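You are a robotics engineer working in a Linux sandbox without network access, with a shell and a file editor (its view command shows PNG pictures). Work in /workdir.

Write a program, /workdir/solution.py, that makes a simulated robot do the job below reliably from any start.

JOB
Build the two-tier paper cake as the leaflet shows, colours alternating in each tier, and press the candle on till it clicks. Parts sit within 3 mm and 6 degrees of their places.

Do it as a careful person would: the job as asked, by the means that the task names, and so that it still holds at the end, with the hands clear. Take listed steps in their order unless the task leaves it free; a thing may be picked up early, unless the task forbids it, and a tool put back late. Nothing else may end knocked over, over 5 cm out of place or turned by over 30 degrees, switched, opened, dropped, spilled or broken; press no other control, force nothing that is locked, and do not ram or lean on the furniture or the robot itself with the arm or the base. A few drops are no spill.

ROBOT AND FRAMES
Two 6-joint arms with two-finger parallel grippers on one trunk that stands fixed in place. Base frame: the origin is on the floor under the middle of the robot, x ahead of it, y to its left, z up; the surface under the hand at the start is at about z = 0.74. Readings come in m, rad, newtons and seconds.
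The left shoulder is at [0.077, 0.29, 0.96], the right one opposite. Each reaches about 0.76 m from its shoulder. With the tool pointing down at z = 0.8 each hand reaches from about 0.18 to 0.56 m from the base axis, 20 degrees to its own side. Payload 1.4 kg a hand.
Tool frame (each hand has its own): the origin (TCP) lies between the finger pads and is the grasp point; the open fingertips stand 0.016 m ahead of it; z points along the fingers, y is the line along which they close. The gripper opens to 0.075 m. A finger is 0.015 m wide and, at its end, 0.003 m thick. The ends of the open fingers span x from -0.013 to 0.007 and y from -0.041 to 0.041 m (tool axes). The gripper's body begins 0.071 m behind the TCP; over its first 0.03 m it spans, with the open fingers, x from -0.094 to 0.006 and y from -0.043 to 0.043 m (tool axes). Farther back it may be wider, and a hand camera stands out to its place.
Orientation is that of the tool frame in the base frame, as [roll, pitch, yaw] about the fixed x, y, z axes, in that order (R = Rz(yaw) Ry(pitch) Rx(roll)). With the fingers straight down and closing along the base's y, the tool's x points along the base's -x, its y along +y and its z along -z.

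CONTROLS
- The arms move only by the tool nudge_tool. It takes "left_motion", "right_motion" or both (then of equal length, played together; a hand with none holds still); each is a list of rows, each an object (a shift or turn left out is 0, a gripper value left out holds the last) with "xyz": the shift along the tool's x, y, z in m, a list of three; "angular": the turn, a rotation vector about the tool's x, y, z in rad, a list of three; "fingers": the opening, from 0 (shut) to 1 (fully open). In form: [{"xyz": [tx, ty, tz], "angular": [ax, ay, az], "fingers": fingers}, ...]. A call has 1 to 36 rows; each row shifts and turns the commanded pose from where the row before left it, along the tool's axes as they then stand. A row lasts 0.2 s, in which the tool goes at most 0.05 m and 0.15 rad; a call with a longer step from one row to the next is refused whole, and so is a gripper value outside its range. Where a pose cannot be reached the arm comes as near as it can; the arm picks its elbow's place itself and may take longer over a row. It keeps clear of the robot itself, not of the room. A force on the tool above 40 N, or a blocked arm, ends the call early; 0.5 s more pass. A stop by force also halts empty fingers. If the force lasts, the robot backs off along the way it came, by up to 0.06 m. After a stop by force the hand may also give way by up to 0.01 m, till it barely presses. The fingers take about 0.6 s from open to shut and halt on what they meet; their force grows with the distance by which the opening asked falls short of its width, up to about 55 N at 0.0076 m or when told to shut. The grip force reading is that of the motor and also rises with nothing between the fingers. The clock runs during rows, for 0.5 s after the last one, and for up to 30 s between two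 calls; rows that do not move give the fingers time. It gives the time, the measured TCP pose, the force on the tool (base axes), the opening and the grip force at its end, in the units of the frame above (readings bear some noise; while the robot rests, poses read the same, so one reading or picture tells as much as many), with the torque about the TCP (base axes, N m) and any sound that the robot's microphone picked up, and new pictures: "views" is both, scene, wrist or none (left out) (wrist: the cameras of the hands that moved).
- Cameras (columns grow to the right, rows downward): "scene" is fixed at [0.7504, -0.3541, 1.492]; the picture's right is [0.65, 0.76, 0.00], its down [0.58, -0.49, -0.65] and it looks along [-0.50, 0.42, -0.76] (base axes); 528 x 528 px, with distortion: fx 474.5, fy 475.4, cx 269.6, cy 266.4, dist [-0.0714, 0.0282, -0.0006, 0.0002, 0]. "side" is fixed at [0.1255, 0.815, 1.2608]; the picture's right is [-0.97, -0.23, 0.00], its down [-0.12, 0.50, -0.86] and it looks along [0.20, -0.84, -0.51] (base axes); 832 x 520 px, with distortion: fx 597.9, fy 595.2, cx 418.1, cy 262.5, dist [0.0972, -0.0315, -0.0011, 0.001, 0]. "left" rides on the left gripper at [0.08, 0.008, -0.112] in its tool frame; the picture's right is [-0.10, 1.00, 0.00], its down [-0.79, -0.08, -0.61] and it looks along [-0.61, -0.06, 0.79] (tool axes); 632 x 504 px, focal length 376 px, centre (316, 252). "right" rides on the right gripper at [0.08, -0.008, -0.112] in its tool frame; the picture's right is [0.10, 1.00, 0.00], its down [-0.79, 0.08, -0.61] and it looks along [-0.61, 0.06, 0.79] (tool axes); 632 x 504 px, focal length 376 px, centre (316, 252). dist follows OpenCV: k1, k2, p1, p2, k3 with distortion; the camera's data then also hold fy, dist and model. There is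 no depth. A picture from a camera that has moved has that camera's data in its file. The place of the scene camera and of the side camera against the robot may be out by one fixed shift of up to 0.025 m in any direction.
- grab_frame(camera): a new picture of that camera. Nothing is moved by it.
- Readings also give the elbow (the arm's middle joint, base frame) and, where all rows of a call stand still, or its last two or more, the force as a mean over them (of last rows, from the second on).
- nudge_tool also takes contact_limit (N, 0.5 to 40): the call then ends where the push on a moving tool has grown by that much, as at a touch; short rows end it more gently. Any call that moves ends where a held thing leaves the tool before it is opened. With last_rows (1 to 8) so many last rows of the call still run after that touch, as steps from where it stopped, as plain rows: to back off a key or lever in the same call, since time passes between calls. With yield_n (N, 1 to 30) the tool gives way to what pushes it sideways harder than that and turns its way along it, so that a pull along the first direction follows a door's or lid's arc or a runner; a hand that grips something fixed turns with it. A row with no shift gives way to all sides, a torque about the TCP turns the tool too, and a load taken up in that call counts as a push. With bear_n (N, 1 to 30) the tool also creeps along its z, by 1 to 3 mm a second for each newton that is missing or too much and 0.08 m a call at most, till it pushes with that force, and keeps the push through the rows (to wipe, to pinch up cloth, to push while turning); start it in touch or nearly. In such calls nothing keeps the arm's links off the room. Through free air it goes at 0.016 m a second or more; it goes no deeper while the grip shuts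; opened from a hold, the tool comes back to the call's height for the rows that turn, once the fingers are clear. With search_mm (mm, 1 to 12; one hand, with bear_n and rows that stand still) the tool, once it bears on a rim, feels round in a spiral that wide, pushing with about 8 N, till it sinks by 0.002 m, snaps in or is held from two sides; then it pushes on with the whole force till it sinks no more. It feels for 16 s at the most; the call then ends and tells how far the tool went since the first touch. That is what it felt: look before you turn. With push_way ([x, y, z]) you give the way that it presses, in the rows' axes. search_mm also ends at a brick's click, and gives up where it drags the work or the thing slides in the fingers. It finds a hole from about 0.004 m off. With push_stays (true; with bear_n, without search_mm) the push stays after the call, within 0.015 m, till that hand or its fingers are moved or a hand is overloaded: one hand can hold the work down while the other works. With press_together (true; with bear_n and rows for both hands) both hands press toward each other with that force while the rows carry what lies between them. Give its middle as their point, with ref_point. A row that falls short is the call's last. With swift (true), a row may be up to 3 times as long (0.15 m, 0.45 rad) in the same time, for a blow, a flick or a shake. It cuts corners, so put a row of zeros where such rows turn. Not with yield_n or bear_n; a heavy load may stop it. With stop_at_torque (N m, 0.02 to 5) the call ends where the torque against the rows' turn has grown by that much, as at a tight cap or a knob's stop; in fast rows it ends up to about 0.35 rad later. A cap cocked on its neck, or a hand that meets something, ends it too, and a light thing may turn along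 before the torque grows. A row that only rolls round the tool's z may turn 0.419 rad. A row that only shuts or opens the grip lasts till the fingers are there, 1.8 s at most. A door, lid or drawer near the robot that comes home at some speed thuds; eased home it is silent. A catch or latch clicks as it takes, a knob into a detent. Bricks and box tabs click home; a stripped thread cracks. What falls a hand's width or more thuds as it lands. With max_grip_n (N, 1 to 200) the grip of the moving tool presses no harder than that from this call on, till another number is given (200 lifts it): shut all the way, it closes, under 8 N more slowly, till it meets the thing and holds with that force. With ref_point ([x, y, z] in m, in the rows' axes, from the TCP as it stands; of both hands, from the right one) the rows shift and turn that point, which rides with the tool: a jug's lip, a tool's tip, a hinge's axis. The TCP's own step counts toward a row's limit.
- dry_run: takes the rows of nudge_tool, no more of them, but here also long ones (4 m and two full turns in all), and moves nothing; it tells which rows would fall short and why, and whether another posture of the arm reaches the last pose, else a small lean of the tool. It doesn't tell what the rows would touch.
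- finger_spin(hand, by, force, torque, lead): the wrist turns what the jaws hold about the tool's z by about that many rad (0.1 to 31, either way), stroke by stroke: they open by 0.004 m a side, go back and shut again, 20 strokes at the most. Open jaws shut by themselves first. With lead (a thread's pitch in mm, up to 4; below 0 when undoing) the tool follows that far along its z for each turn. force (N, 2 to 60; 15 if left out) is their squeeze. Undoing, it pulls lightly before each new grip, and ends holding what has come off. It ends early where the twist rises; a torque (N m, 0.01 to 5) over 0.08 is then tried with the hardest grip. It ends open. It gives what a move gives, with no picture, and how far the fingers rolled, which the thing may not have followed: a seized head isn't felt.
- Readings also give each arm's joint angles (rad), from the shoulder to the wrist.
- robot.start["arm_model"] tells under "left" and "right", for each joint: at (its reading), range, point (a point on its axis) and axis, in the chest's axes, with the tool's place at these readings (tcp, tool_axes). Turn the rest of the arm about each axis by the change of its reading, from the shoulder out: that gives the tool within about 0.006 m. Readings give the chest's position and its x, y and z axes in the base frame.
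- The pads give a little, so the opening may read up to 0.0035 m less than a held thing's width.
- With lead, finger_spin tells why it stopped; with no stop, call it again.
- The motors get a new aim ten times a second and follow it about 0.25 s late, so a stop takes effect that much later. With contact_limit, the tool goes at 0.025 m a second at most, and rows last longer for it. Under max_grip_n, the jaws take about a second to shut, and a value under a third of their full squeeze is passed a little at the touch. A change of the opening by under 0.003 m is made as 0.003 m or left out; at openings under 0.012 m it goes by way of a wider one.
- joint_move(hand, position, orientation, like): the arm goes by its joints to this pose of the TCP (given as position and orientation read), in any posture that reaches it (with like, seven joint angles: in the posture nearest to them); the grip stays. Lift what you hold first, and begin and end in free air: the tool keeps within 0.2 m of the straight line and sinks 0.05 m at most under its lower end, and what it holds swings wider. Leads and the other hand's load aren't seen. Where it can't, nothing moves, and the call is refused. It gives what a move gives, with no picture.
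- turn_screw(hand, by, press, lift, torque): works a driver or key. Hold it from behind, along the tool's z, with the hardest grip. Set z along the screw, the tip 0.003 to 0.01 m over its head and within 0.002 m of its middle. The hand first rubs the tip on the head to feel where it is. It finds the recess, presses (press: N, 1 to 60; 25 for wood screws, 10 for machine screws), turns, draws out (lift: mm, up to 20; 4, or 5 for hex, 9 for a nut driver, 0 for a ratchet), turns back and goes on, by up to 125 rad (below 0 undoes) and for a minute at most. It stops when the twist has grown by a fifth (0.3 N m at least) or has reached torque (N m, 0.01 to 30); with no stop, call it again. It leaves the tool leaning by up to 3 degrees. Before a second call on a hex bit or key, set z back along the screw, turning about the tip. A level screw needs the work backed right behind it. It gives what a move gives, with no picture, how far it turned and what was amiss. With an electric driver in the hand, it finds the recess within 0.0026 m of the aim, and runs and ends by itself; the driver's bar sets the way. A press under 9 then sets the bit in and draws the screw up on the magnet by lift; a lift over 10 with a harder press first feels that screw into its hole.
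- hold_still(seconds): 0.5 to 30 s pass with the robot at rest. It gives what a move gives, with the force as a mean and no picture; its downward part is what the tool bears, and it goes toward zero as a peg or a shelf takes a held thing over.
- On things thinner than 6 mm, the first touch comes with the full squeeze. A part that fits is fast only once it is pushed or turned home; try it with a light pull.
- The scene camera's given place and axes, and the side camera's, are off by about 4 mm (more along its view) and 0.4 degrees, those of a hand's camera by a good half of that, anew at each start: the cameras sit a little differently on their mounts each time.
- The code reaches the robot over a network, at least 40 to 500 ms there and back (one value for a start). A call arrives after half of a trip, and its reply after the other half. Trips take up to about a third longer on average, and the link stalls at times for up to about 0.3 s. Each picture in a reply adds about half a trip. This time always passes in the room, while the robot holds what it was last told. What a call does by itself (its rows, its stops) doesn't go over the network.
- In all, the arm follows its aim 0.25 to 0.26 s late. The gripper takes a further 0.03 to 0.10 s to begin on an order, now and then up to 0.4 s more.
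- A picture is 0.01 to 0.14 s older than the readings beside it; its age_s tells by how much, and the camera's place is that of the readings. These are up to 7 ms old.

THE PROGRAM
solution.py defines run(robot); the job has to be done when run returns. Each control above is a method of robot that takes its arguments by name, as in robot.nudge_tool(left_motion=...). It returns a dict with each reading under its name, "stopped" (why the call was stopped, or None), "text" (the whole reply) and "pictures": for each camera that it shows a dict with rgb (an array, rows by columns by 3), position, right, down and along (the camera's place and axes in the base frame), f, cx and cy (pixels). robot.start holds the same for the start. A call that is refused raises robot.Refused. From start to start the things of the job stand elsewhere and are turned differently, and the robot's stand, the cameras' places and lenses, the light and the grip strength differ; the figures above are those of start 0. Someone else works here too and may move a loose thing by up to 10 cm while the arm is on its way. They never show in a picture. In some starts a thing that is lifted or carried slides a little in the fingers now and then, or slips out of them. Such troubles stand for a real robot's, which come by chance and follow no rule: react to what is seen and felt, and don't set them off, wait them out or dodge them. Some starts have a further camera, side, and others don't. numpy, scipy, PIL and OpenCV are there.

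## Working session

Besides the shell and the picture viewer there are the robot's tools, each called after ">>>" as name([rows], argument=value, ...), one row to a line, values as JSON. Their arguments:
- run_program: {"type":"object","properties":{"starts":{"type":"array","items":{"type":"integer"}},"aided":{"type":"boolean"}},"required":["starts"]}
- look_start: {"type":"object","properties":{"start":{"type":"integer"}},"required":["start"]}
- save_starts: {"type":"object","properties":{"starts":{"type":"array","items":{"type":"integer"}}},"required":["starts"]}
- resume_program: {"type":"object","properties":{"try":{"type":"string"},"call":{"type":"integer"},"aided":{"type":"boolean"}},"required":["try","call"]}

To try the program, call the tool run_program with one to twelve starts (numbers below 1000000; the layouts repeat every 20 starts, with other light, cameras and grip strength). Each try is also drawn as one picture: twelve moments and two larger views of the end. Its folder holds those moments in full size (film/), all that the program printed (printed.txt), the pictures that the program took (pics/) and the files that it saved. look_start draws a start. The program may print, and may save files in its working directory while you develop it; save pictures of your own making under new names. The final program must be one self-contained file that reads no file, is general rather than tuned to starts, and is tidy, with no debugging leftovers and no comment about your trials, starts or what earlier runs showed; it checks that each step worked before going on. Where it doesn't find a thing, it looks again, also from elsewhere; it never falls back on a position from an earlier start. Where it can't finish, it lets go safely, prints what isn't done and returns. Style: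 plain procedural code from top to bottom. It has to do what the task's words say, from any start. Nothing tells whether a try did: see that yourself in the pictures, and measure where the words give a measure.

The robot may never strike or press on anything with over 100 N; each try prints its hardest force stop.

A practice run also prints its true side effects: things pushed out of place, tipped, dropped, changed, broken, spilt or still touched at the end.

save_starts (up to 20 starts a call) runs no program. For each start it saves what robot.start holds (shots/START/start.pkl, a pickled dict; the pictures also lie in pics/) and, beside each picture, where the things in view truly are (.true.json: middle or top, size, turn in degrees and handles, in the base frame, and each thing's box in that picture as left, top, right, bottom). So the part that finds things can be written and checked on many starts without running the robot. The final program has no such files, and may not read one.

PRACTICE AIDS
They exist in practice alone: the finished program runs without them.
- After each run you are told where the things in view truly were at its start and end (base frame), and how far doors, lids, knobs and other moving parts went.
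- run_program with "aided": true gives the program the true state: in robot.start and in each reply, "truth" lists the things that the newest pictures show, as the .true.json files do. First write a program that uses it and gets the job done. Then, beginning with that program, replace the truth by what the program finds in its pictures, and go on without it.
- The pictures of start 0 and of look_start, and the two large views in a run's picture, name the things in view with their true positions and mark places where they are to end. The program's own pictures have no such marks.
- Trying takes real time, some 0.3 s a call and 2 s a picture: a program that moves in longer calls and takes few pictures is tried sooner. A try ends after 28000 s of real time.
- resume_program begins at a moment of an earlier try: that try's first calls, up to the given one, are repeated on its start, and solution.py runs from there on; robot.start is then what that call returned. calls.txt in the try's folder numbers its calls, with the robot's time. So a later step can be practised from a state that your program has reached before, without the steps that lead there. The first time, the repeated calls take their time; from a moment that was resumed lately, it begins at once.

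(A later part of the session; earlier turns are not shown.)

```bash
cd /workdir && cat src/p3*.py src/p4*.py | head -420
```

```text
# ---------------------------------------------------------------- arms

# The errors of an arm, as the filter holds them.
OFFSET, SAG, STAND, PLAY, MOUNT = slice(0, 6), slice(6, 12), slice(12, 18), slice(18, 24), slice(24, 30)
ERROR_SPREAD = np.r_[[0.035] * 6, 0, 2e-5, 3e-5, 8e-5, 8e-5, 0, [20] * 3, [0.012] * 3,
                     [0.6] * 3, [0.0035] * 3, [1.5] * 3, [0.003] * 3]
ARM_SIZE = len(ERROR_SPREAD)
JOINTS = [0, 1, 3, 4, 5, 6]
LEAST_BEND, LEAST_ELBOW = 0.25, 0.56
# A joint starts to turn when its aim is FRICTION away from the middle of its dead band, which lies at LEAD.
FRICTION = np.array([0.008, 0.019, 0.015, 0.015, 0.013, 0.016])
LEAD = np.array([0, -0.004, -0.001, -0.002, 0, 0])
STIFFNESS = 1000 * np.array([72, 72, 72, 24, 10, 10])


def read_pose(reply, hand):
    turn = Rotation.from_euler("xyz", reply[hand + "_orientation"]).as_matrix()
    return frame(1000 * np.array(reply[hand + "_position"]), turn)


def camera_pose(picture):
    axes = np.transpose([picture["right"], picture["down"], picture["along"]])
    return frame(1000 * np.array(picture["position"]), Rotation.from_matrix(axes).as_matrix())


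def load_arm(start, hand):
    model, chest = start["arm_model"][hand], np.array(start["chest position"])
    axes = np.array(model["axis"])[JOINTS]
    axes /= norm(axes, axis=1)[:, None]
    points = 1000 * (np.array(model["point"])[JOINTS] + chest)
    tool = Rotation.from_matrix(np.transpose(model["tool_axes"])).as_matrix()
    first = HANDS.index(hand) * ARM_SIZE
    return {"at": np.array(model["at"])[JOINTS], "range": np.array(model["range"])[JOINTS],
            "axes": axes, "points": points, "tool": frame(1000 * (model["tcp"] + chest), tool),
            "wrist": points[5] + axes[5] * (axes[5] @ (points[4] - points[5])),
            "mount": inv(read_pose(start, hand)) @ camera_pose(start["pictures"][hand]),
            "errors": np.zeros(ARM_SIZE), "columns": slice(first, first + ARM_SIZE),
            "command": read_pose(start, hand), "lead": LEAD.copy(), "friction": FRICTION.copy(),
            "tints": np.zeros((0, 3), np.float32)}


def chain(arm, joints):
    """The tool's pose by the arm model, and the twist of each joint."""
    pose, twists = np.eye(4), np.zeros((6, 6))
    for i, (axis, point) in enumerate(zip(arm["axes"], arm["points"])):
        twists[3:, i] = pose[:3, :3] @ axis
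        twists[:3, i] = skew(carried(pose, point)) @ twists[3:, i]
        turn = rotation(axis * (joints[i] - arm["at"][i]))
        pose = pose @ frame(point - turn @ point, turn)
    return pose @ arm["tool"], twists


def model_joints(arm, tool, bend=0.02):
    """Invert chain. A pose beyond reach is drawn in till the elbow has this bend; also give by how much."""
    (swing, pitch, _, _, yaw, roll), points = arm["axes"], arm["points"]
    motion = tool @ inv(arm["tool"])
    wrist = carried(motion, arm["wrist"]) - points[0]
    base = angle_about(swing, arm["wrist"] - points[0], wrist)
    back = rotation(-base * swing)
    turn = back @ motion[:3, :3]
    total = angle_about(pitch, skew(pitch) @ roll, skew(pitch) @ turn @ roll)
    turn = rotation(-total * pitch) @ turn
    fifth = angle_about(yaw, roll, turn @ roll)
    sixth = angle_about(roll, yaw, rotation(-fifth * yaw) @ turn @ yaw)
    upper, fore = points[2] - points[1], points[3] - points[2]
    span = points[0] + back @ wrist + rotation(total * pitch) @ (points[3] - arm["wrist"]) - points[1]
    squares, product = upper @ upper + fore @ fore, 2 * norm(upper) * norm(fore)
    room = np.sqrt(max(squares + product * np.cos(bend) - span[2] ** 2, 1.0))
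    short = max(norm(span[:2]) - room, 0.0)
    span[:2] *= 1 - short / norm(span[:2])
    elbow = np.arccos(np.clip((span @ span - squares) / product, -1, 1)) - angle_about(pitch, upper, fore)
    shoulder = angle_about(pitch, upper + rotation(elbow * pitch) @ fore, span)
    joints = arm["at"] + (base, shoulder, elbow, total - shoulder - elbow, fifth, sixth)
    return wrapped(joints), short


def levers(arm, joints):
    """How fast each joint lifts the gripper's weight."""
    pose, twists = chain(arm, joints)
    return twists[2] - skew(carried(pose, (-40, 0, -100)))[2] @ twists[3:]


def friction_at(arm, joints):
    """The shoulder's friction grows with its load."""
    return arm["friction"] * (1, 0.37 + abs(levers(arm, joints)[1]) / 475, 1, 1, 1, 1)


def corrections(arm):
    errors, shoulder = arm["errors"], frame(arm["points"][0])
    return shoulder @ frame(*errors[STAND].reshape(2, 3)) @ inv(shoulder), frame(*errors[PLAY].reshape(2, 3))


def true_tool(arm, joints):
    """The tool's true pose at these readings, and its twist for each error of the arm."""
    lever, (stand, play) = levers(arm, joints), corrections(arm)
    pose, twists = chain(arm, joints + arm["errors"][OFFSET] + arm["errors"][SAG] * lever)
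    pose, twists = stand @ pose @ play, adjoint(stand) @ twists
    return pose, np.hstack([twists, twists * lever, adjoint(frame(arm["points"][0])), adjoint(pose), np.zeros((6, 6))])


def joints_for(arm, tool):
    """Invert true_tool; also give how far the pose lies beyond reach."""
    stand, play = corrections(arm)
    joints, short = model_joints(arm, inv(stand) @ tool @ inv(play), LEAST_BEND)
    joints = joints - arm["errors"][OFFSET]
    return joints - arm["errors"][SAG] * levers(arm, joints), short


def joint_room(arm, joints):
    return min((joints - arm["range"][:, 0]).min(), (arm["range"][:, 1] - joints).min())


def joints_now(hand):
    return model_joints(state[hand], read_pose(state["reply"], hand))[0]


def tool_now(hand):
    return true_tool(state[hand], joints_now(hand))[0]


def gap_now(hand):
    return 1000 * state["reply"][hand + "_finger_gap"]


# ---------------------------------------------------------------- the filter

SIZE = 2 * ARM_SIZE + 6 * len(KIT)
FIT_SLACK = np.diag(np.r_[[0.15] * 3, [0.003] * 3] ** 2)
GOOD_MATCH, FAIR_MATCH = 0.58, 0.5


def start_filter(start):
    state.update(reply=start, spread=np.zeros((SIZE, SIZE)), parts=[], tray=np.zeros((0, 2), np.float32))
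    for hand in HANDS:
        arm = state[hand] = load_arm(start, hand)
        arm["last_look"] = joints_now(hand)
        pose, twists = true_tool(arm, arm["last_look"])
        rows = (inv(adjoint(pose)) @ twists)[:3]
        state["spread"][arm["columns"], arm["columns"]] = np.linalg.solve(
            np.eye(ARM_SIZE) + np.diag(ERROR_SPREAD ** 2) @ rows.T @ rows / 10 ** 2, np.diag(ERROR_SPREAD ** 2))
    for index, kind in enumerate(KIT):
        first = 2 * ARM_SIZE + 6 * index
        state["parts"].append({"kind": kind, "pose": None, "hand": None, "doubt": True, "fell": False, "match": None,
                               "shown": 0, "seat": None, "fixes": 0, "failed": dict.fromkeys(HANDS, 0.0),
                               "columns": slice(first, first + 6)})


def known_parts():
    return [part for part in state["parts"] if part["pose"] is not None]


def pose_of(part):
    return tool_now(part["hand"]) @ part["pose"] if part["hand"] else part["pose"]


def middle_of(part):
    return carried(pose_of(part), MODELS[part["kind"]]["middle"])


def centre_of(part):
    return part["pose"] @ frame(MODELS[part["kind"]]["middle"])


def turn_between(kind, a, b):
    return tilt(inv(a) @ b) if MODELS[kind]["round"] else norm(rotation_vector(inv(a) @ b))


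def lies(part):
    return tilt(pose_of(part)) > 0.5


def loosen(parts, pivot, spreads):
    """Allow that parts have moved as one, by about these shifts along and turns about the axes of pivot."""
    link = np.zeros((SIZE, 6))
    for part in parts:
        link[part["columns"]] = adjoint(inv(centre_of(part)) @ pivot) * spreads
        link[part["columns"]][5] *= not MODELS[part["kind"]]["round"]
    state["spread"] += link @ link.T


def loosen_level(parts, shift, turn, upward=0.0, tip=0.0):
    loosen(parts, centre_of(parts[0]), (shift, shift, upward, tip, tip, turn))


def put(part, pose):
    """Set the pose of a part afresh."""
    part["pose"] = pose
    state["spread"][part["columns"]] = state["spread"][:, part["columns"]] = 0
    loosen_level([part], 0.1, 0.002, 0.15, 0.002)


def pads_of(part):
    """A frame between the pads, with y along their line of closing and z along the held part's upright."""
    up = part["pose"][:3, 2]
    return frame((0.5, 0, 9), (0, np.arctan2(up[0], up[2]), 0))


def forget_play(hand):
    """What the arm model misses holds only near the posture in which it was seen."""
    arm, joints = state[hand], joints_now(hand)
    keep = 0.95 * np.exp(-norm(joints - arm["last_look"]) / 0.7)
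    columns = np.arange(SIZE)[arm["columns"]][PLAY]
    arm["last_look"] = joints
    arm["errors"][PLAY] *= keep
    state["spread"][columns] *= keep
    state["spread"][:, columns] *= keep
    state["spread"][columns, columns] += (1 - keep ** 2) * ERROR_SPREAD[PLAY] ** 2


def snapshot():
    return (state["spread"].copy(), [state[hand]["errors"].copy() for hand in HANDS],
            [part["pose"] for part in state["parts"]])


def restore(saved):
    state["spread"] = saved[0].copy()
    for hand, errors in zip(HANDS, saved[1]):
        state[hand]["errors"] = errors.copy()
    for part, pose in zip(state["parts"], saved[2]):
        part["pose"] = pose


def advance(step):
    for hand in HANDS:
        state[hand]["errors"] += step[state[hand]["columns"]]
    for part in known_parts():
        middle = MODELS[part["kind"]]["middle"]
        shift, turn = step[part["columns"]].reshape(2, 3)
        part["pose"] = part["pose"] @ frame(middle + shift, turn) @ frame(-middle)


def filter_step(terms, taken):
    """The step that best meets the terms, after the step already taken, and the new spread."""
    weight, pull = np.zeros((SIZE, SIZE)), np.zeros(SIZE)
    for link, rows, misses, weights in terms:
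        local = (rows.T * weights) @ rows
        slack = link.T @ inv(np.eye(6) + local @ FIT_SLACK)
        weight += slack @ local @ link
        pull += slack @ ((rows.T * weights) @ misses)
    spread = np.linalg.solve(np.eye(SIZE) + state["spread"] @ weight, state["spread"])
    spread = (spread + spread.T) / 2
    return spread @ (pull + weight @ taken) - taken, spread


# ---------------------------------------------------------------- seeing

def tray_tint(arm, tint):
    """The tray's tint in a hand's camera: the least red of the tints that fill much of its first pictures."""
    if len(arm["tints"]) < 30000:
        samples = tint[::8, ::8].reshape(-1, 3)
        arm["tints"] = np.vstack([arm["tints"], samples[samples[:, 2] > np.percentile(samples[:, 2], 80) - 1.2]])
    samples = arm["tints"]
    counts = cv2.GaussianBlur(np.histogram2d(samples[:, 0], samples[:, 1], 100, 2 * [(-1, 1)])[0], (0, 0), 1.5)
    peaks = np.argwhere((counts == cv2.dilate(counts, np.ones((5, 5)))) & (counts > 0.1 * counts.max()))
    return np.median(samples[(abs(samples[:, :2] - (peaks[0] / 50 - 0.99)) < 0.1).all(1)], 0)


def make_view(hand, picture):
    arm, rgb = state[hand], picture["rgb"].astype(np.float32)
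    logs = np.log(cv2.GaussianBlur(rgb, (0, 0), 0.8) + 4)
    tint = np.dstack([logs[..., 0] - logs[..., 1], logs[..., 2] - logs[..., 1], logs[..., 1]])
    view = {"hand": hand, "tint": tint - tray_tint(arm, tint), "maps": {},
            "lab": 1.4 * cv2.GaussianBlur(cv2.cvtColor(np.sqrt(rgb / 255), cv2.COLOR_RGB2Lab), (0, 0), 0.8),
            "f": picture["f"], "centre": np.array([picture["cx"], picture["cy"]]) - 0.5,
            "size": np.array(rgb.shape[1::-1]), "joints": joints_now(hand), "gap": gap_now(hand)}
    aim(view)
    return view


def solids_of(part):
    return [(pose_of(part), solid) for solid in MODELS[part["kind"]]["solids"]]


def aim(view):
    """Bring the camera of a view, and all that can hide things in it, up to the filter."""
    arm = state[view["hand"]]
    view["tool"], view["twists"] = true_tool(arm, view["joints"])
    view["camera"] = view["tool"] @ arm["mount"] @ frame(*arm["errors"][MOUNT].reshape(2, 3))
    view["near"] = [(view["tool"], solid + (0, 0, 0, 2.5)) for solid in gripper_solids(view["gap"])]
    view["far"] = [(np.eye(4), np.array([(1, 0, 0, SLAB[0]), (0, 0, 1, SLAB[1]), (0, 0, -1, -805)]))]
    for part in known_parts():
        if part["seat"] is not None or not part["doubt"]:
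            view["near" if part["hand"] else "far"] += solids_of(part)


def project(view, points):
    local = (points - view["camera"][:3, 3]) @ view["camera"][:3, :3]
    return local[..., :2] / np.maximum(local[..., 2:], 1) * view["f"] + view["centre"]


def passage(points, eye, pose, planes):
    """The shares of the way from points to the eye at which it enters and leaves a solid."""
    normals = planes[:, :3] @ pose[:3, :3].T
    start = (points - pose[:3, 3]) @ normals.T - planes[:, 3]
    change = normals @ (eye - pose[:3, 3]) - planes[:, 3] - start + 1e-9
    return np.where(change < 0, -start / change, 0).max(1), np.where(change > 0, -start / change, 1).min(1)


def in_sight(view, points, solids):
    """The indices of the points that lie in the picture with no solid before them."""
    eye, pixels = view["camera"][:3, 3], project(view, points)
    seen = np.flatnonzero(((pixels > 4) & (pixels < view["size"] - 5)).all(1))
    points = points + 2 * (eye - points) / norm(eye - points, axis=1)[:, None]
    for solid in solids:
        enter, leave = passage(points[seen], eye, *solid)
        seen = seen[enter >= leave]
    return seen


def far_points(view, step):
    """A point far out on the ray of every so many pixels."""
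    pixels = np.dstack(np.meshgrid(*(np.arange(step // 2, size, step) for size in view["size"])))
    return carried(view["camera"], 600 * np.dstack([(pixels - view["centre"]) / view["f"], np.ones(pixels.shape[:2])]))


def likeness(tint, colours):
    table = COLOUR_TABLE[colours]
    return np.exp(-0.5 * np.square((tint - table[..., :3]) / table[..., 3:]).sum(-1))


def link_of(view, part):
    """How the filter's state moves a part against the camera, in the axes of the part."""
    columns, link = state[view["hand"]]["columns"], np.zeros((6, SIZE))
    link[:, columns][:, MOUNT] = -adjoint(view["camera"])
    if not part["hand"]:
        link[:, columns] -= view["twists"]
    centre = pose_of(part) @ frame(MODELS[part["kind"]]["middle"])
    link = inv(adjoint(centre)) @ link
    if "columns" in part:
        link[:, part["columns"]] = np.eye(6)
    return link, centre


def pixel_rows(view, centre, points, normals):
    """How far points move along normals in the picture as their part moves."""
    local = (points - view["camera"][:3, 3]) @ view["camera"][:3, :3]
    slope = np.c_[normals, -(normals * local[:, :2]).sum(1) / local[:, 2]] * view["f"] / local[:, 2:]
    slope = slope @ view["camera"][:3, :3].T @ centre[:3, :3]
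    return np.c_[slope, np.cross(carried(inv(centre), points), slope)]


def outline(view, part):
    """The visible outline of a part: points, pixels, outward normals in the picture and colours."""
    model, pose, eye = MODELS[part["kind"]], pose_of(part), view["camera"][:3, 3]
    edges = [model["edges"]]
    for x, radius, low, high, count, colour in model["posts"]:
        ray = (carried(inv(pose), eye) - (x, 0, 0)) * (1, 1, 0)
        for side in (-1, 1):
            out = rotation(side * np.arccos(min(radius / norm(ray), 1)) * UP) @ ray / norm(ray)
            edges.append(line(radius * out + (x, 0, low), radius * out + (x, 0, high), count, -out, NONE, colour))
    edges = np.vstack(edges)
    points = carried(pose, edges[:, :3])
    along, inward, facing = (edges[:, i:i + 3] @ pose[:3, :3].T for i in (3, 6, 9))
    rays = (eye - points) / norm(eye - points, axis=1)[:, None]
    keep = (abs((along * rays).sum(1)) < 0.95) & (~facing.any(1) | ((facing * rays).sum(1) > 0.15))
    keep = np.flatnonzero(keep)
    if "columns" in part:
        keep = keep[in_sight(view, points[keep], view["near"] + view["far"] + int(part["doubt"]) * solids_of(part))]
    else:
        keep = keep[in_sight(view, points[keep], [])]
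    points, along, inward = points[keep], along[keep], inward[keep]
    pixels = project(view, points)
    normals = (project(view, points + 0.1 * along) - pixels)[:, ::-1] * (1, -1)
    normals /= norm(normals, axis=1)[:, None]
    normals[((project(view, points + 0.01 * inward) - pixels) * normals).sum(1) > 0] *= -1
    return points, pixels, normals, edges[keep, 12].astype(int)


def edges_near(view, pixels, normals, colours, reach):
    """Steps in the picture along each normal: their offsets, and how well each fits the colour."""
    steps, along = np.arange(-reach - 2, reach + 3), normals[:, ::-1] * (1, -1)
    lab = tint = 0
    for aside in (-1.5, 0, 1.5):
        xy = ((pixels + aside * along)[:, None] + steps[:, None] * normals[:, None]).astype(np.float32)
        lab = lab + cv2.remap(view["lab"], xy, None, cv2.INTER_LINEAR, borderMode=cv2.BORDER_REPLICATE) / 3
        tint = tint + cv2.remap(view["tint"], xy, None, cv2.INTER_LINEAR, borderMode=cv2.BORDER_REPLICATE) / 3
    slope = norm(lab[:, 2:] - lab[:, :-2], axis=2)
    before, here, after = slope[:, :-2], slope[:, 1:-1], slope[:, 2:]
    peak = (here > before) & (here >= after)
    offsets = steps[2:-2] + peak * 0.5 * (before - after) / np.minimum(before - 2 * here + after, -1e-6)
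    inside = np.sqrt(likeness(tint[:, :-4], colours[:, None])) * np.where(colours == COLOUR["any"], 0.5, 1)[:, None]
    return offsets, peak * here ** 2 / (here ** 2 + 16) * (0.05 + 0.95 * inside)


def fit_outlines(view, parts):
    """Fit the filter to the edges in the view, and note in each part how well it matches."""
    taken, spread = np.zeros(SIZE), state["spread"]
    for shrinks in ((1, 0.7), (0.5, 0.35), (0.2, 0)):
        samples = []
        for part in parts:
            points, pixels, normals, colours = outline(view, part)
            part["match"], part["shown"] = None, np.count_nonzero(colours)
            if part["shown"] >= 14:
                link, centre = link_of(view, part)
                rows = pixel_rows(view, centre, points, normals)
                blur = np.clip(np.sqrt(((rows @ link @ state["spread"]) * (rows @ link)).sum(1)), 2, 7)
                reach = int(3 + 2.2 * shrinks[0] * blur.max())
                samples.append((part, link, rows, colours, blur, *edges_near(view, pixels, normals, colours, reach)))
        step = np.zeros(SIZE)
        for shrink in np.repeat(shrinks, 2):
            terms = []
            for part, link, rows, colours, blur, offsets, strengths in samples:
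                width = np.maximum(shrink * blur, 1)
                odds = strengths * np.exp(-0.5 * ((offsets - (rows @ (link @ step))[:, None]) / width[:, None]) ** 2)
                total = odds.sum(1)
                found = total / (total + 0.15)
                part["match"] = found[colours > 0].mean()
                terms.append((link, rows, (odds * offsets).sum(1) / (total + 1e-9), found / width ** 2))
            step, spread = filter_step(terms, taken)
        advance(step)
        taken += step
        aim(view)
    state["spread"] = spread


def bare_pixels(view, solids):
    """For every fourth pixel, whether none of the solids covers it."""
    points = far_points(view, 4)
    mask = np.zeros(points.shape[:2], np.float32)
    mask.flat[in_sight(view, points.reshape(-1, 3), solids)] = 1
```

```bash
cd /workdir && cat src/p3*.py src/p4*.py | tail -n +421
```

```text
    return mask


def open_pixels(view):
    """Where the picture is not covered by the hand or what it holds."""
    if "open" not in view:
        view["open"] = cv2.resize(bare_pixels(view, view["near"]), tuple(view["size"]), interpolation=cv2.INTER_NEAREST)
    return view["open"]


def colour_scores(view, faces, places, turn):
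    """How well the face samples show their colours when turned and set at each of the places."""
    pixels = project(view, places[:, None] + faces[:, :3] @ rotation(turn * UP).T)
    pixels = np.clip(np.rint(pixels), 0, view["size"] - 1).astype(int)
    index = pixels[..., 1] * view["size"][0] + pixels[..., 0]
    shown, scores = open_pixels(view).ravel()[index], np.ones(len(places))
    colours = np.unique(faces[:, 3]).astype(int)
    for colour in colours:
        if abs(colour) not in view["maps"]:
            view["maps"][abs(colour)] = np.sqrt(likeness(view["tint"], abs(colour))).ravel()
        group = faces[:, 3] == colour
        hits, count = (view["maps"][abs(colour)][index[:, group]] * shown[:, group]).sum(1), shown[:, group].sum(1)
        if colour > 0:
            scores *= (hits / np.maximum(count, 0.6 * group.sum())) ** (1 / (colours > 0).sum())
        else:
            scores *= 1 - 0.7 * hits / np.maximum(count, 1)
    return scores


def colour_search(view, faces, pivot, radius, turn, count=1):
    """The best level moves, within a radius and a turn about pivot, of face samples: (score, move)."""
    faces = faces - np.r_[pivot, 0]
    step = np.clip(radius / 4, 2, 6)
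    line_of_steps = np.arange(-(radius // step), radius // step + 1) * step
    places = pivot + np.array(np.meshgrid(line_of_steps, line_of_steps, 0)).reshape(3, -1).T
    places = places[(abs(project(view, places) - view["centre"]) < view["size"] / 2 + 60).all(1)]
    turns = np.arange(-(turn // (step / 18)), turn // (step / 18) + 1) * step / 18
    scores = np.array([colour_scores(view, faces, places, angle) for angle in turns])
    around = np.array(np.meshgrid((-1, 0, 1), (-1, 0, 1), 0)).reshape(3, -1).T
    moves = []
    while len(moves) < count and scores.size and scores.max() > 0.2:
        row, column = np.unravel_index(scores.argmax(), scores.shape)
        place, angle = places[column], turns[row]
        scores[:, norm(places - place, axis=1) < 22] = 0
        for fine in (step / 2, step / 3, step / 5):
            angles = angle + (np.array([-1, 0, 1]) * fine / 18 if turn else np.zeros(1))
            local = np.array([colour_scores(view, faces, place + fine * around, a) for a in angles])
            row, column = np.unravel_index(local.argmax(), local.shape)
            place, angle = place + fine * around[column], angles[row]
        moves.append((local.max(), frame(place, angle * UP) @ frame(-pivot)))
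    return moves


def faces_of(kind, pose):
    faces = MODELS[kind]["faces"]
    return np.c_[carried(pose, faces[:, :3]), faces[:, 3]]


def unsure_of(view, part):
    link = link_of(view, part)[0]
    return np.sqrt(((link @ state["spread"]) * link).sum(1))


def mistakable(view, part):
    """Whether the camera's place against a wedge is so unsure that a like one could be taken for it."""
    return not MODELS[part["kind"]]["round"] and unsure_of(view, part)[:2].max() > 12


def align(view, part):
    """Find a part by its colours where the filter is too unsure to go by edges."""
    (link, centre), unsure = link_of(view, part), unsure_of(view, part)
    faces = faces_of(part["kind"], part["pose"])
    seen = faces[in_sight(view, faces[:, :3], view["near"] + view["far"])]
    if unsure[:2].max() < 1.5 or len(seen) < 0.6 * len(faces):
        return
    turn = 0 if MODELS[part["kind"]]["round"] else 3 * unsure[5] + 0.1
    for score, move in colour_search(view, faces, centre[:3, 3], 3 * unsure[:2].max() + 4, turn):
        if score > 0.45:
            points = seen[:, :3].repeat(2, 0)
            normals = np.tile(np.eye(2), (len(seen), 1))
            misses = ((project(view, carried(move, points)) - project(view, points)) * normals).sum(1)
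            rows = pixel_rows(view, centre, points, normals)
            weights = np.full(len(rows), 0.5 / np.square(rows[:, :2]).sum())
            step, state["spread"] = filter_step([(link, rows, misses, weights)], np.zeros(SIZE))
            advance(step)
            aim(view)


def beside_ray(view, point, other):
    """How far another point lies from the ray through a point."""
    eye = view["camera"][:3, 3]
    return norm(np.cross(point - eye, other - eye)) / norm(point - eye)


def look_alikes(view, kind, pose):
    """The poses in plain sight that show the same colours as this one: a small wedge is nearly equilateral."""
    model, solids = MODELS[kind], view["near"] + view["far"]
    pivot, faces = frame(model["middle"] + (4, 0, 0)), model["faces"][model["faces"][:, 3] > 0, :3]
    poses = [pose @ pivot @ frame(NONE, turn * UP) @ inv(pivot) for turn in ((0, -2.1, 2.1) if kind in SMALL else (0,))]
    return [pose for pose in poses if len(in_sight(view, carried(pose, faces), solids)) > 0.7 * len(faces)]


def place_best(views, part, poses, spreads):
    """Put a lost part at the pose that fits the views best, if any fits well."""
    saved = snapshot()
    best = (0.6, saved, None)
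    for pose in poses:
        put(part, pose)
        loosen([part], centre_of(part), spreads)
        fits = []
        for view in 2 * views if len(views) > 1 else views:
            aim(view)
            fit_outlines(view, [part])
            fits.append(dict(part))
        fits = fits[-len(views):]
        if sum(fit["shown"] for fit in fits) >= 30 * len(views) and mean_match(fits) > best[0]:
            best = (mean_match(fits), snapshot(), mean_match(fits))
        restore(saved)
    restore(best[1])
    part.update(match=best[2], doubt=best[2] is None)
    aim(views[-1])


def discover(view, kind):
    """Give what stands on the tray of this kind, and is not yet explained, to the parts that are in doubt."""
    model, camera = MODELS[kind], view["camera"]
    family = [part for part in state["parts"] if part["kind"] == kind]
    ahead = camera[:3, :3] @ (0, -0.3, 1)
    rest = frame(camera[:3, 3] + ahead * (TRAY_HEIGHT - camera[2, 3]) / ahead[2])
    pivot, radius = carried(rest, model["middle"]), 1.1 * (camera[2, 3] - TRAY_HEIGHT)
    for score, move in colour_search(view, faces_of(kind, rest), pivot, radius, 0 if model["round"] else np.pi,
                                     len(family) + 2):
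        place = carried(move, pivot)
        doubted = [part for part in family if part["doubt"] and part["seat"] is None and not part["hand"]]
        explained = any(beside_ray(view, place, middle_of(part))
                        < (20 if part["match"] else 30 + 3 * unsure_of(view, part)[:2].max())
                        for part in family if not part["doubt"])
        if score > 0.4 and doubted and not explained:
            part = min(doubted, key=lambda other: 150 if other["pose"] is None else norm(middle_of(other) - place))
            spreads = (3, 3, 6, 0.08, 0.08, 0) if "stub" in model else (3, 3, 0, 0, 0, 0.1)
            place_best([view], part, look_alikes(view, kind, move @ rest), spreads)


def note_strange(view, kind):
    """Mark the pixels that may show a lost part of this kind as 1, and those of the bare tray as -1."""
    colours, tint = MODELS[kind]["faces"][:, 3].astype(int), view["tint"][2::4, 2::4]
    own = likeness(tint, np.bincount(colours[colours > 0]).argmax()) > 0.3
    teal = likeness(tint, COLOUR["teal"]) > 0.1
    kin = [solid for part in known_parts() if part["kind"] == kind and not part["doubt"] for solid in solids_of(part)]
    floor = [(np.eye(4), prism(state["tray"], TRAY_HEIGHT - 1, TRAY_HEIGHT))]
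    near, far, kin, off_tray = (cv2.erode(bare_pixels(view, solids), np.ones((3, 3)))
                                for solids in (view["near"], view["far"], kin, floor))
    view["strange"] = near * (np.maximum(far * (1 - off_tray) * ~teal, kin * own) - teal)


def strangeness(views, points, blur):
    """The mean of those marks, over the views, at a table of points."""
    return np.mean([cv2.remap(cv2.GaussianBlur(view["strange"], (0, 0), blur),
                              (project(view, points) / 4 - 0.5).astype(np.float32), None, cv2.INTER_LINEAR)
                    for view in views], 0)


def strangest(views, kind, places):
    """How strange the most suspect of the places looks, and that place."""
    for view in views:
        note_strange(view, kind)
    scores = strangeness(views, places[None], MODELS[kind]["size"] / 10)[0]
    return scores.max(), places[scores.argmax()]


def attitudes(views, kind, place):
    """Poses near a place, turned any way, in which a part fills the strange pixels of all views: the best first."""
    model = MODELS[kind]
    points = np.vstack([model["edges"][::3, :3], model["faces"][model["faces"][:, 3] > 0, :3]]) - model["middle"]
    poses = np.array([frame(place, turn) for turn in Rotation.random(150, 0).as_matrix()])
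    steps = np.vstack([np.zeros(6), np.eye(6), -np.eye(6)]) * np.repeat((1, 0.04), 3)
    for size in np.repeat((6, 3, 1.5), 6):
        trials = (poses[:, None] @ [frame(*step.reshape(2, 3)) for step in size * steps]).reshape(-1, 4, 4)
        spots = 0.9 * points @ trials[:, :3, :3].transpose(0, 2, 1) + trials[:, None, :3, 3]
        scores = strangeness(views, spots, size / 3).mean(1) - np.maximum(TRAY_HEIGHT - spots[..., 2].min(1), 0) / 40
        best = scores.reshape(len(poses), -1).argmax(1) + len(steps) * np.arange(len(poses))
        poses = trials[best]
    found = []
    for pose in poses[np.argsort(-scores[best])] @ frame(-model["middle"]):
        if all(turn_between(kind, pose, other) > 0.35 for other in found):
            found.append(pose)
    return found[:24]


def note_tray(view):
    """Widen the known floor of the tray by the largest teal patch in the view."""
    teal = (likeness(view["tint"][::4, ::4], COLOUR["teal"]) > 0.3).astype(np.uint8)
    count, labels, stats, _ = cv2.connectedComponentsWithStats(cv2.erode(teal, np.ones((3, 3))))
    if count > 1 and stats[1:, 4].max() > 400 and any(part["match"] for part in known_parts() if not part["hand"]):
        pixels = 4 * np.argwhere(labels == 1 + stats[1:, 4].argmax())[:, ::-1]
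        rays = np.c_[(pixels - view["centre"]) / view["f"], np.ones(len(pixels))] @ view["camera"][:3, :3].T
        rays = rays[rays[:, 2] < -0.6]
        eye = view["camera"][:3, 3]
        points = np.vstack([state["tray"], (eye + rays * (TRAY_HEIGHT - eye[2]) / rays[:, 2:])[:, :2]])
        state["tray"] = cv2.convexHull(points.astype(np.float32))[:, 0] if len(points) else state["tray"]


def mean_match(parts):
    seen = [part for part in parts if part["match"] is not None]
    return np.average([part["match"] for part in seen], weights=[part["shown"] for part in seen]) if seen else 0


def best_fit(view, parts, trials, bar):
    """Try moves of parts, each with its spreads and a handicap, and keep the one that matches best above bar."""
    saved = snapshot()
    best = (bar, saved, [part["match"] for part in parts])
    for pivot, move, spreads, handicap in trials:
        for part in parts:
            part["pose"] = pivot @ move @ inv(pivot) @ part["pose"]
        loosen(parts, pivot, spreads)
        aim(view)
        if spreads[0] > 2:
            for part in parts:
                align(view, part)
        fit_outlines(view, parts)
        if mean_match(parts) - handicap > best[0]:
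            best = (mean_match(parts) - handicap, snapshot(), [part["match"] for part in parts])
        restore(saved)
    restore(best[1])
    for part, match in zip(parts, best[2]):
        part["match"] = match
    aim(view)


def slopes_at(view, points):
    """The steps of colour in the picture at these points, each scaled to one at the most."""
    if "slopes" not in view:
        slopes = np.dstack([cv2.Sobel(view["lab"], cv2.CV_32F, *way) for way in ((1, 0), (0, 1))])
        view["slopes"] = slopes / np.sqrt(np.square(slopes).sum(2, keepdims=True) + 15 ** 2)
    pixels = project(view, points).astype(np.float32)
    return np.dstack([cv2.remap(half, pixels, None, cv2.INTER_LINEAR) for half in np.dsplit(view["slopes"], 2)])


def clear_of_others(view, points):
    return in_sight(view, points, view["near"] + [(pose, planes + (0, 0, 0, 1.2)) for pose, planes in view["far"]])


def remember_looks(view, part):
    """Keep the points of a held part at which the picture shows the clearest steps."""
    eye, points = view["camera"][:3, 3], far_points(view, 2).reshape(-1, 3)
    ways = [passage(points, eye, *solid) for solid in solids_of(part)]
    shares = np.max([leave * (enter < leave) for enter, leave in ways], 0)
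    points = (points + shares[:, None] * (eye - points))[shares > 0]
    points = points[clear_of_others(view, points)]
    if len(points) > 300:
        slopes = slopes_at(view, points[None])[0]
        clearest = np.argsort(-norm(slopes, axis=1))[:600]
        part["looks"] = carried(inv(pose_of(part)), points[clearest]), slopes[clearest]


def slide_of(view, part):
    """How a held part has slid and swung between the pads, going by its remembered looks. None if they are gone."""
    (points, slopes), pads = part["looks"], pads_of(part)
    points, units = carried(inv(pads) @ part["pose"], points), np.array([1, 1, 1, 0.03, 0.03, 0.03])

    def scores(moves):
        places = np.array([carried(view["tool"] @ pads @ frame(*(move * units).reshape(2, 3)), points) for move in moves])
        return (slopes_at(view, places) * slopes).sum(2).mean(1) - 0.015 * np.sqrt(norm(moves, axis=1))

    model = MODELS[part["kind"]]
    sinks = np.arange(-5, min(model["bulk"][:, 2].max() - model["grip"][2] - 2, 22), 0.7)
    grid = np.array([(0, 0, -sink, 0, swing, 0) for sink in sinks for swing in range(-14, 15)])
    steps, found = np.vstack([np.zeros(6), np.eye(6)[[0, 2, 4, 5]], -np.eye(6)[[0, 2, 4, 5]]]), []
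    for move in (np.zeros(6), *grid[np.argsort(-scores(grid))[:4]]):
        for size in np.repeat((0.8, 0.4, 0.2), 4):
            move = move + size * steps[scores(move + size * steps).argmax()]
        found.append(move)
    fits = scores(np.array(found))
    return found[fits.argmax()] * units if fits.max() > 0.25 * np.square(slopes).sum(1).mean() else None


def follow_held(view, part):
    """Fit a part that has just been gripped. From then on, see whether it moves in the fingers."""
    if part["looks"] is None:
        fit_outlines(view, [part])
        remember_looks(view, part)
        return
    pads, slide = pads_of(part), slide_of(view, part)
    if slide is not None:
        part["pose"] = pads @ frame(*slide.reshape(2, 3)) @ inv(pads) @ part["pose"]
        aim(view)
        return
    best_fit(view, [part], [(pads, frame(NONE, (0, swing, 0)), (2, 0.3, 2, 0.03, 0.06, 0.05), 0.03 * abs(swing))
                            for swing in np.arange(-1.2, 1.3, 0.12)], GOOD_MATCH)
    if part["match"]:
        remember_looks(view, part)


def follow_nudged(view, parts):
    """Fit parts that no longer match where they were. A wedge may have gone round with the board."""
    if parts[0]["kind"] in SMALL and parts[0]["seat"] is not None:
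        trials = [(only("board")["pose"], frame(NONE, turn * UP), (0.5, 0.5, 0, 0, 0, 0.04), 0)
                  for turn in (-0.3, -0.2, -0.1, 0.1, 0.2, 0.3)]
        best_fit(view, parts, trials, max(mean_match(parts) + 0.08, FAIR_MATCH))
    pivot, still = centre_of(parts[0]), np.eye(4)
    trials = [(pivot, still, (1.5, 1.5, 0, 0, 0, 0.04), 0), (pivot, still, (10, 10, 0, 0, 0, 0.2), 0.04)]
    if len(parts) == 1:
        trials.append((pivot, still, (3, 3, 4, 0.06, 0.06, 0.06), 0.1))
    best_fit(view, parts, trials, max(mean_match(parts) + 0.06, GOOD_MATCH))


def fit_in_place(view, parts):
    """Fit the fingers and those of the parts that turn out to be where the filter has them."""
    fingers = [{"kind": kind, "hand": view["hand"], "pose": frame((0, side * view["gap"] / 2, 0))}
               for kind, side in (("finger+", 1), ("finger-", -1))]
    saved = snapshot()
    for _ in range(4):
        fit_outlines(view, fingers + parts)
        poor = [part for part in parts if part["match"] is not None and part["match"] < FAIR_MATCH]
        if not poor:
            break
        limit = (min(part["match"] for part in poor) + FAIR_MATCH) / 2
        parts = [part for part in parts if part["match"] is None or part["match"] > limit]
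        restore(saved)
        aim(view)


def fixed(part):
    """Whether a part can move only with the whole cake: it is on the dowel or under the board."""
    return part["seat"] is not None and part["kind"] not in SMALL and only("board")["seat"] is not None


def study(hand, picture, at_rest=True):
    """Take in a new picture from a hand's camera. None if it fits nowhere and the arm may not be at rest."""
    forget_play(hand)
    view = make_view(hand, picture)
    for part in state["parts"]:
        part["match"] = None
    standing, saved = [part for part in known_parts() if not part["hand"]], snapshot()
    for part in sorted(standing, key=lambda other: unsure_of(view, other)[:2].max()):
        if not part["doubt"] and not mistakable(view, part):
            align(view, part)
    standing = [part for part in standing if not mistakable(view, part)]
    fit_in_place(view, standing)
    matches = [part["match"] for part in standing if part["match"] is not None and not part["doubt"]]
    if not at_rest and len(matches) > 1 and max(matches) < FAIR_MATCH:
        restore(saved)
        return None
    for part in standing:
        group = cake() if part["kind"] == "drum" else [part]
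        if fixed(part):
            part["doubt"] = False
        elif sum(member["shown"] for member in group if member["match"] is not None) >= 30:
            lost = part["doubt"] and part["seat"] is None
            if mean_match(group) < GOOD_MATCH and not lost:
                follow_nudged(view, group)
            part["doubt"] = bool(mean_match(group) < (GOOD_MATCH if lost else FAIR_MATCH - 0.05 * (not part["doubt"])))
    for kind in dict.fromkeys(part["kind"] for part in state["parts"] if part["doubt"] and part["seat"] is None):
        if not seated() if kind == "drum" else state["linked"]:
            discover(view, kind)
    note_tray(view)
    return view
```

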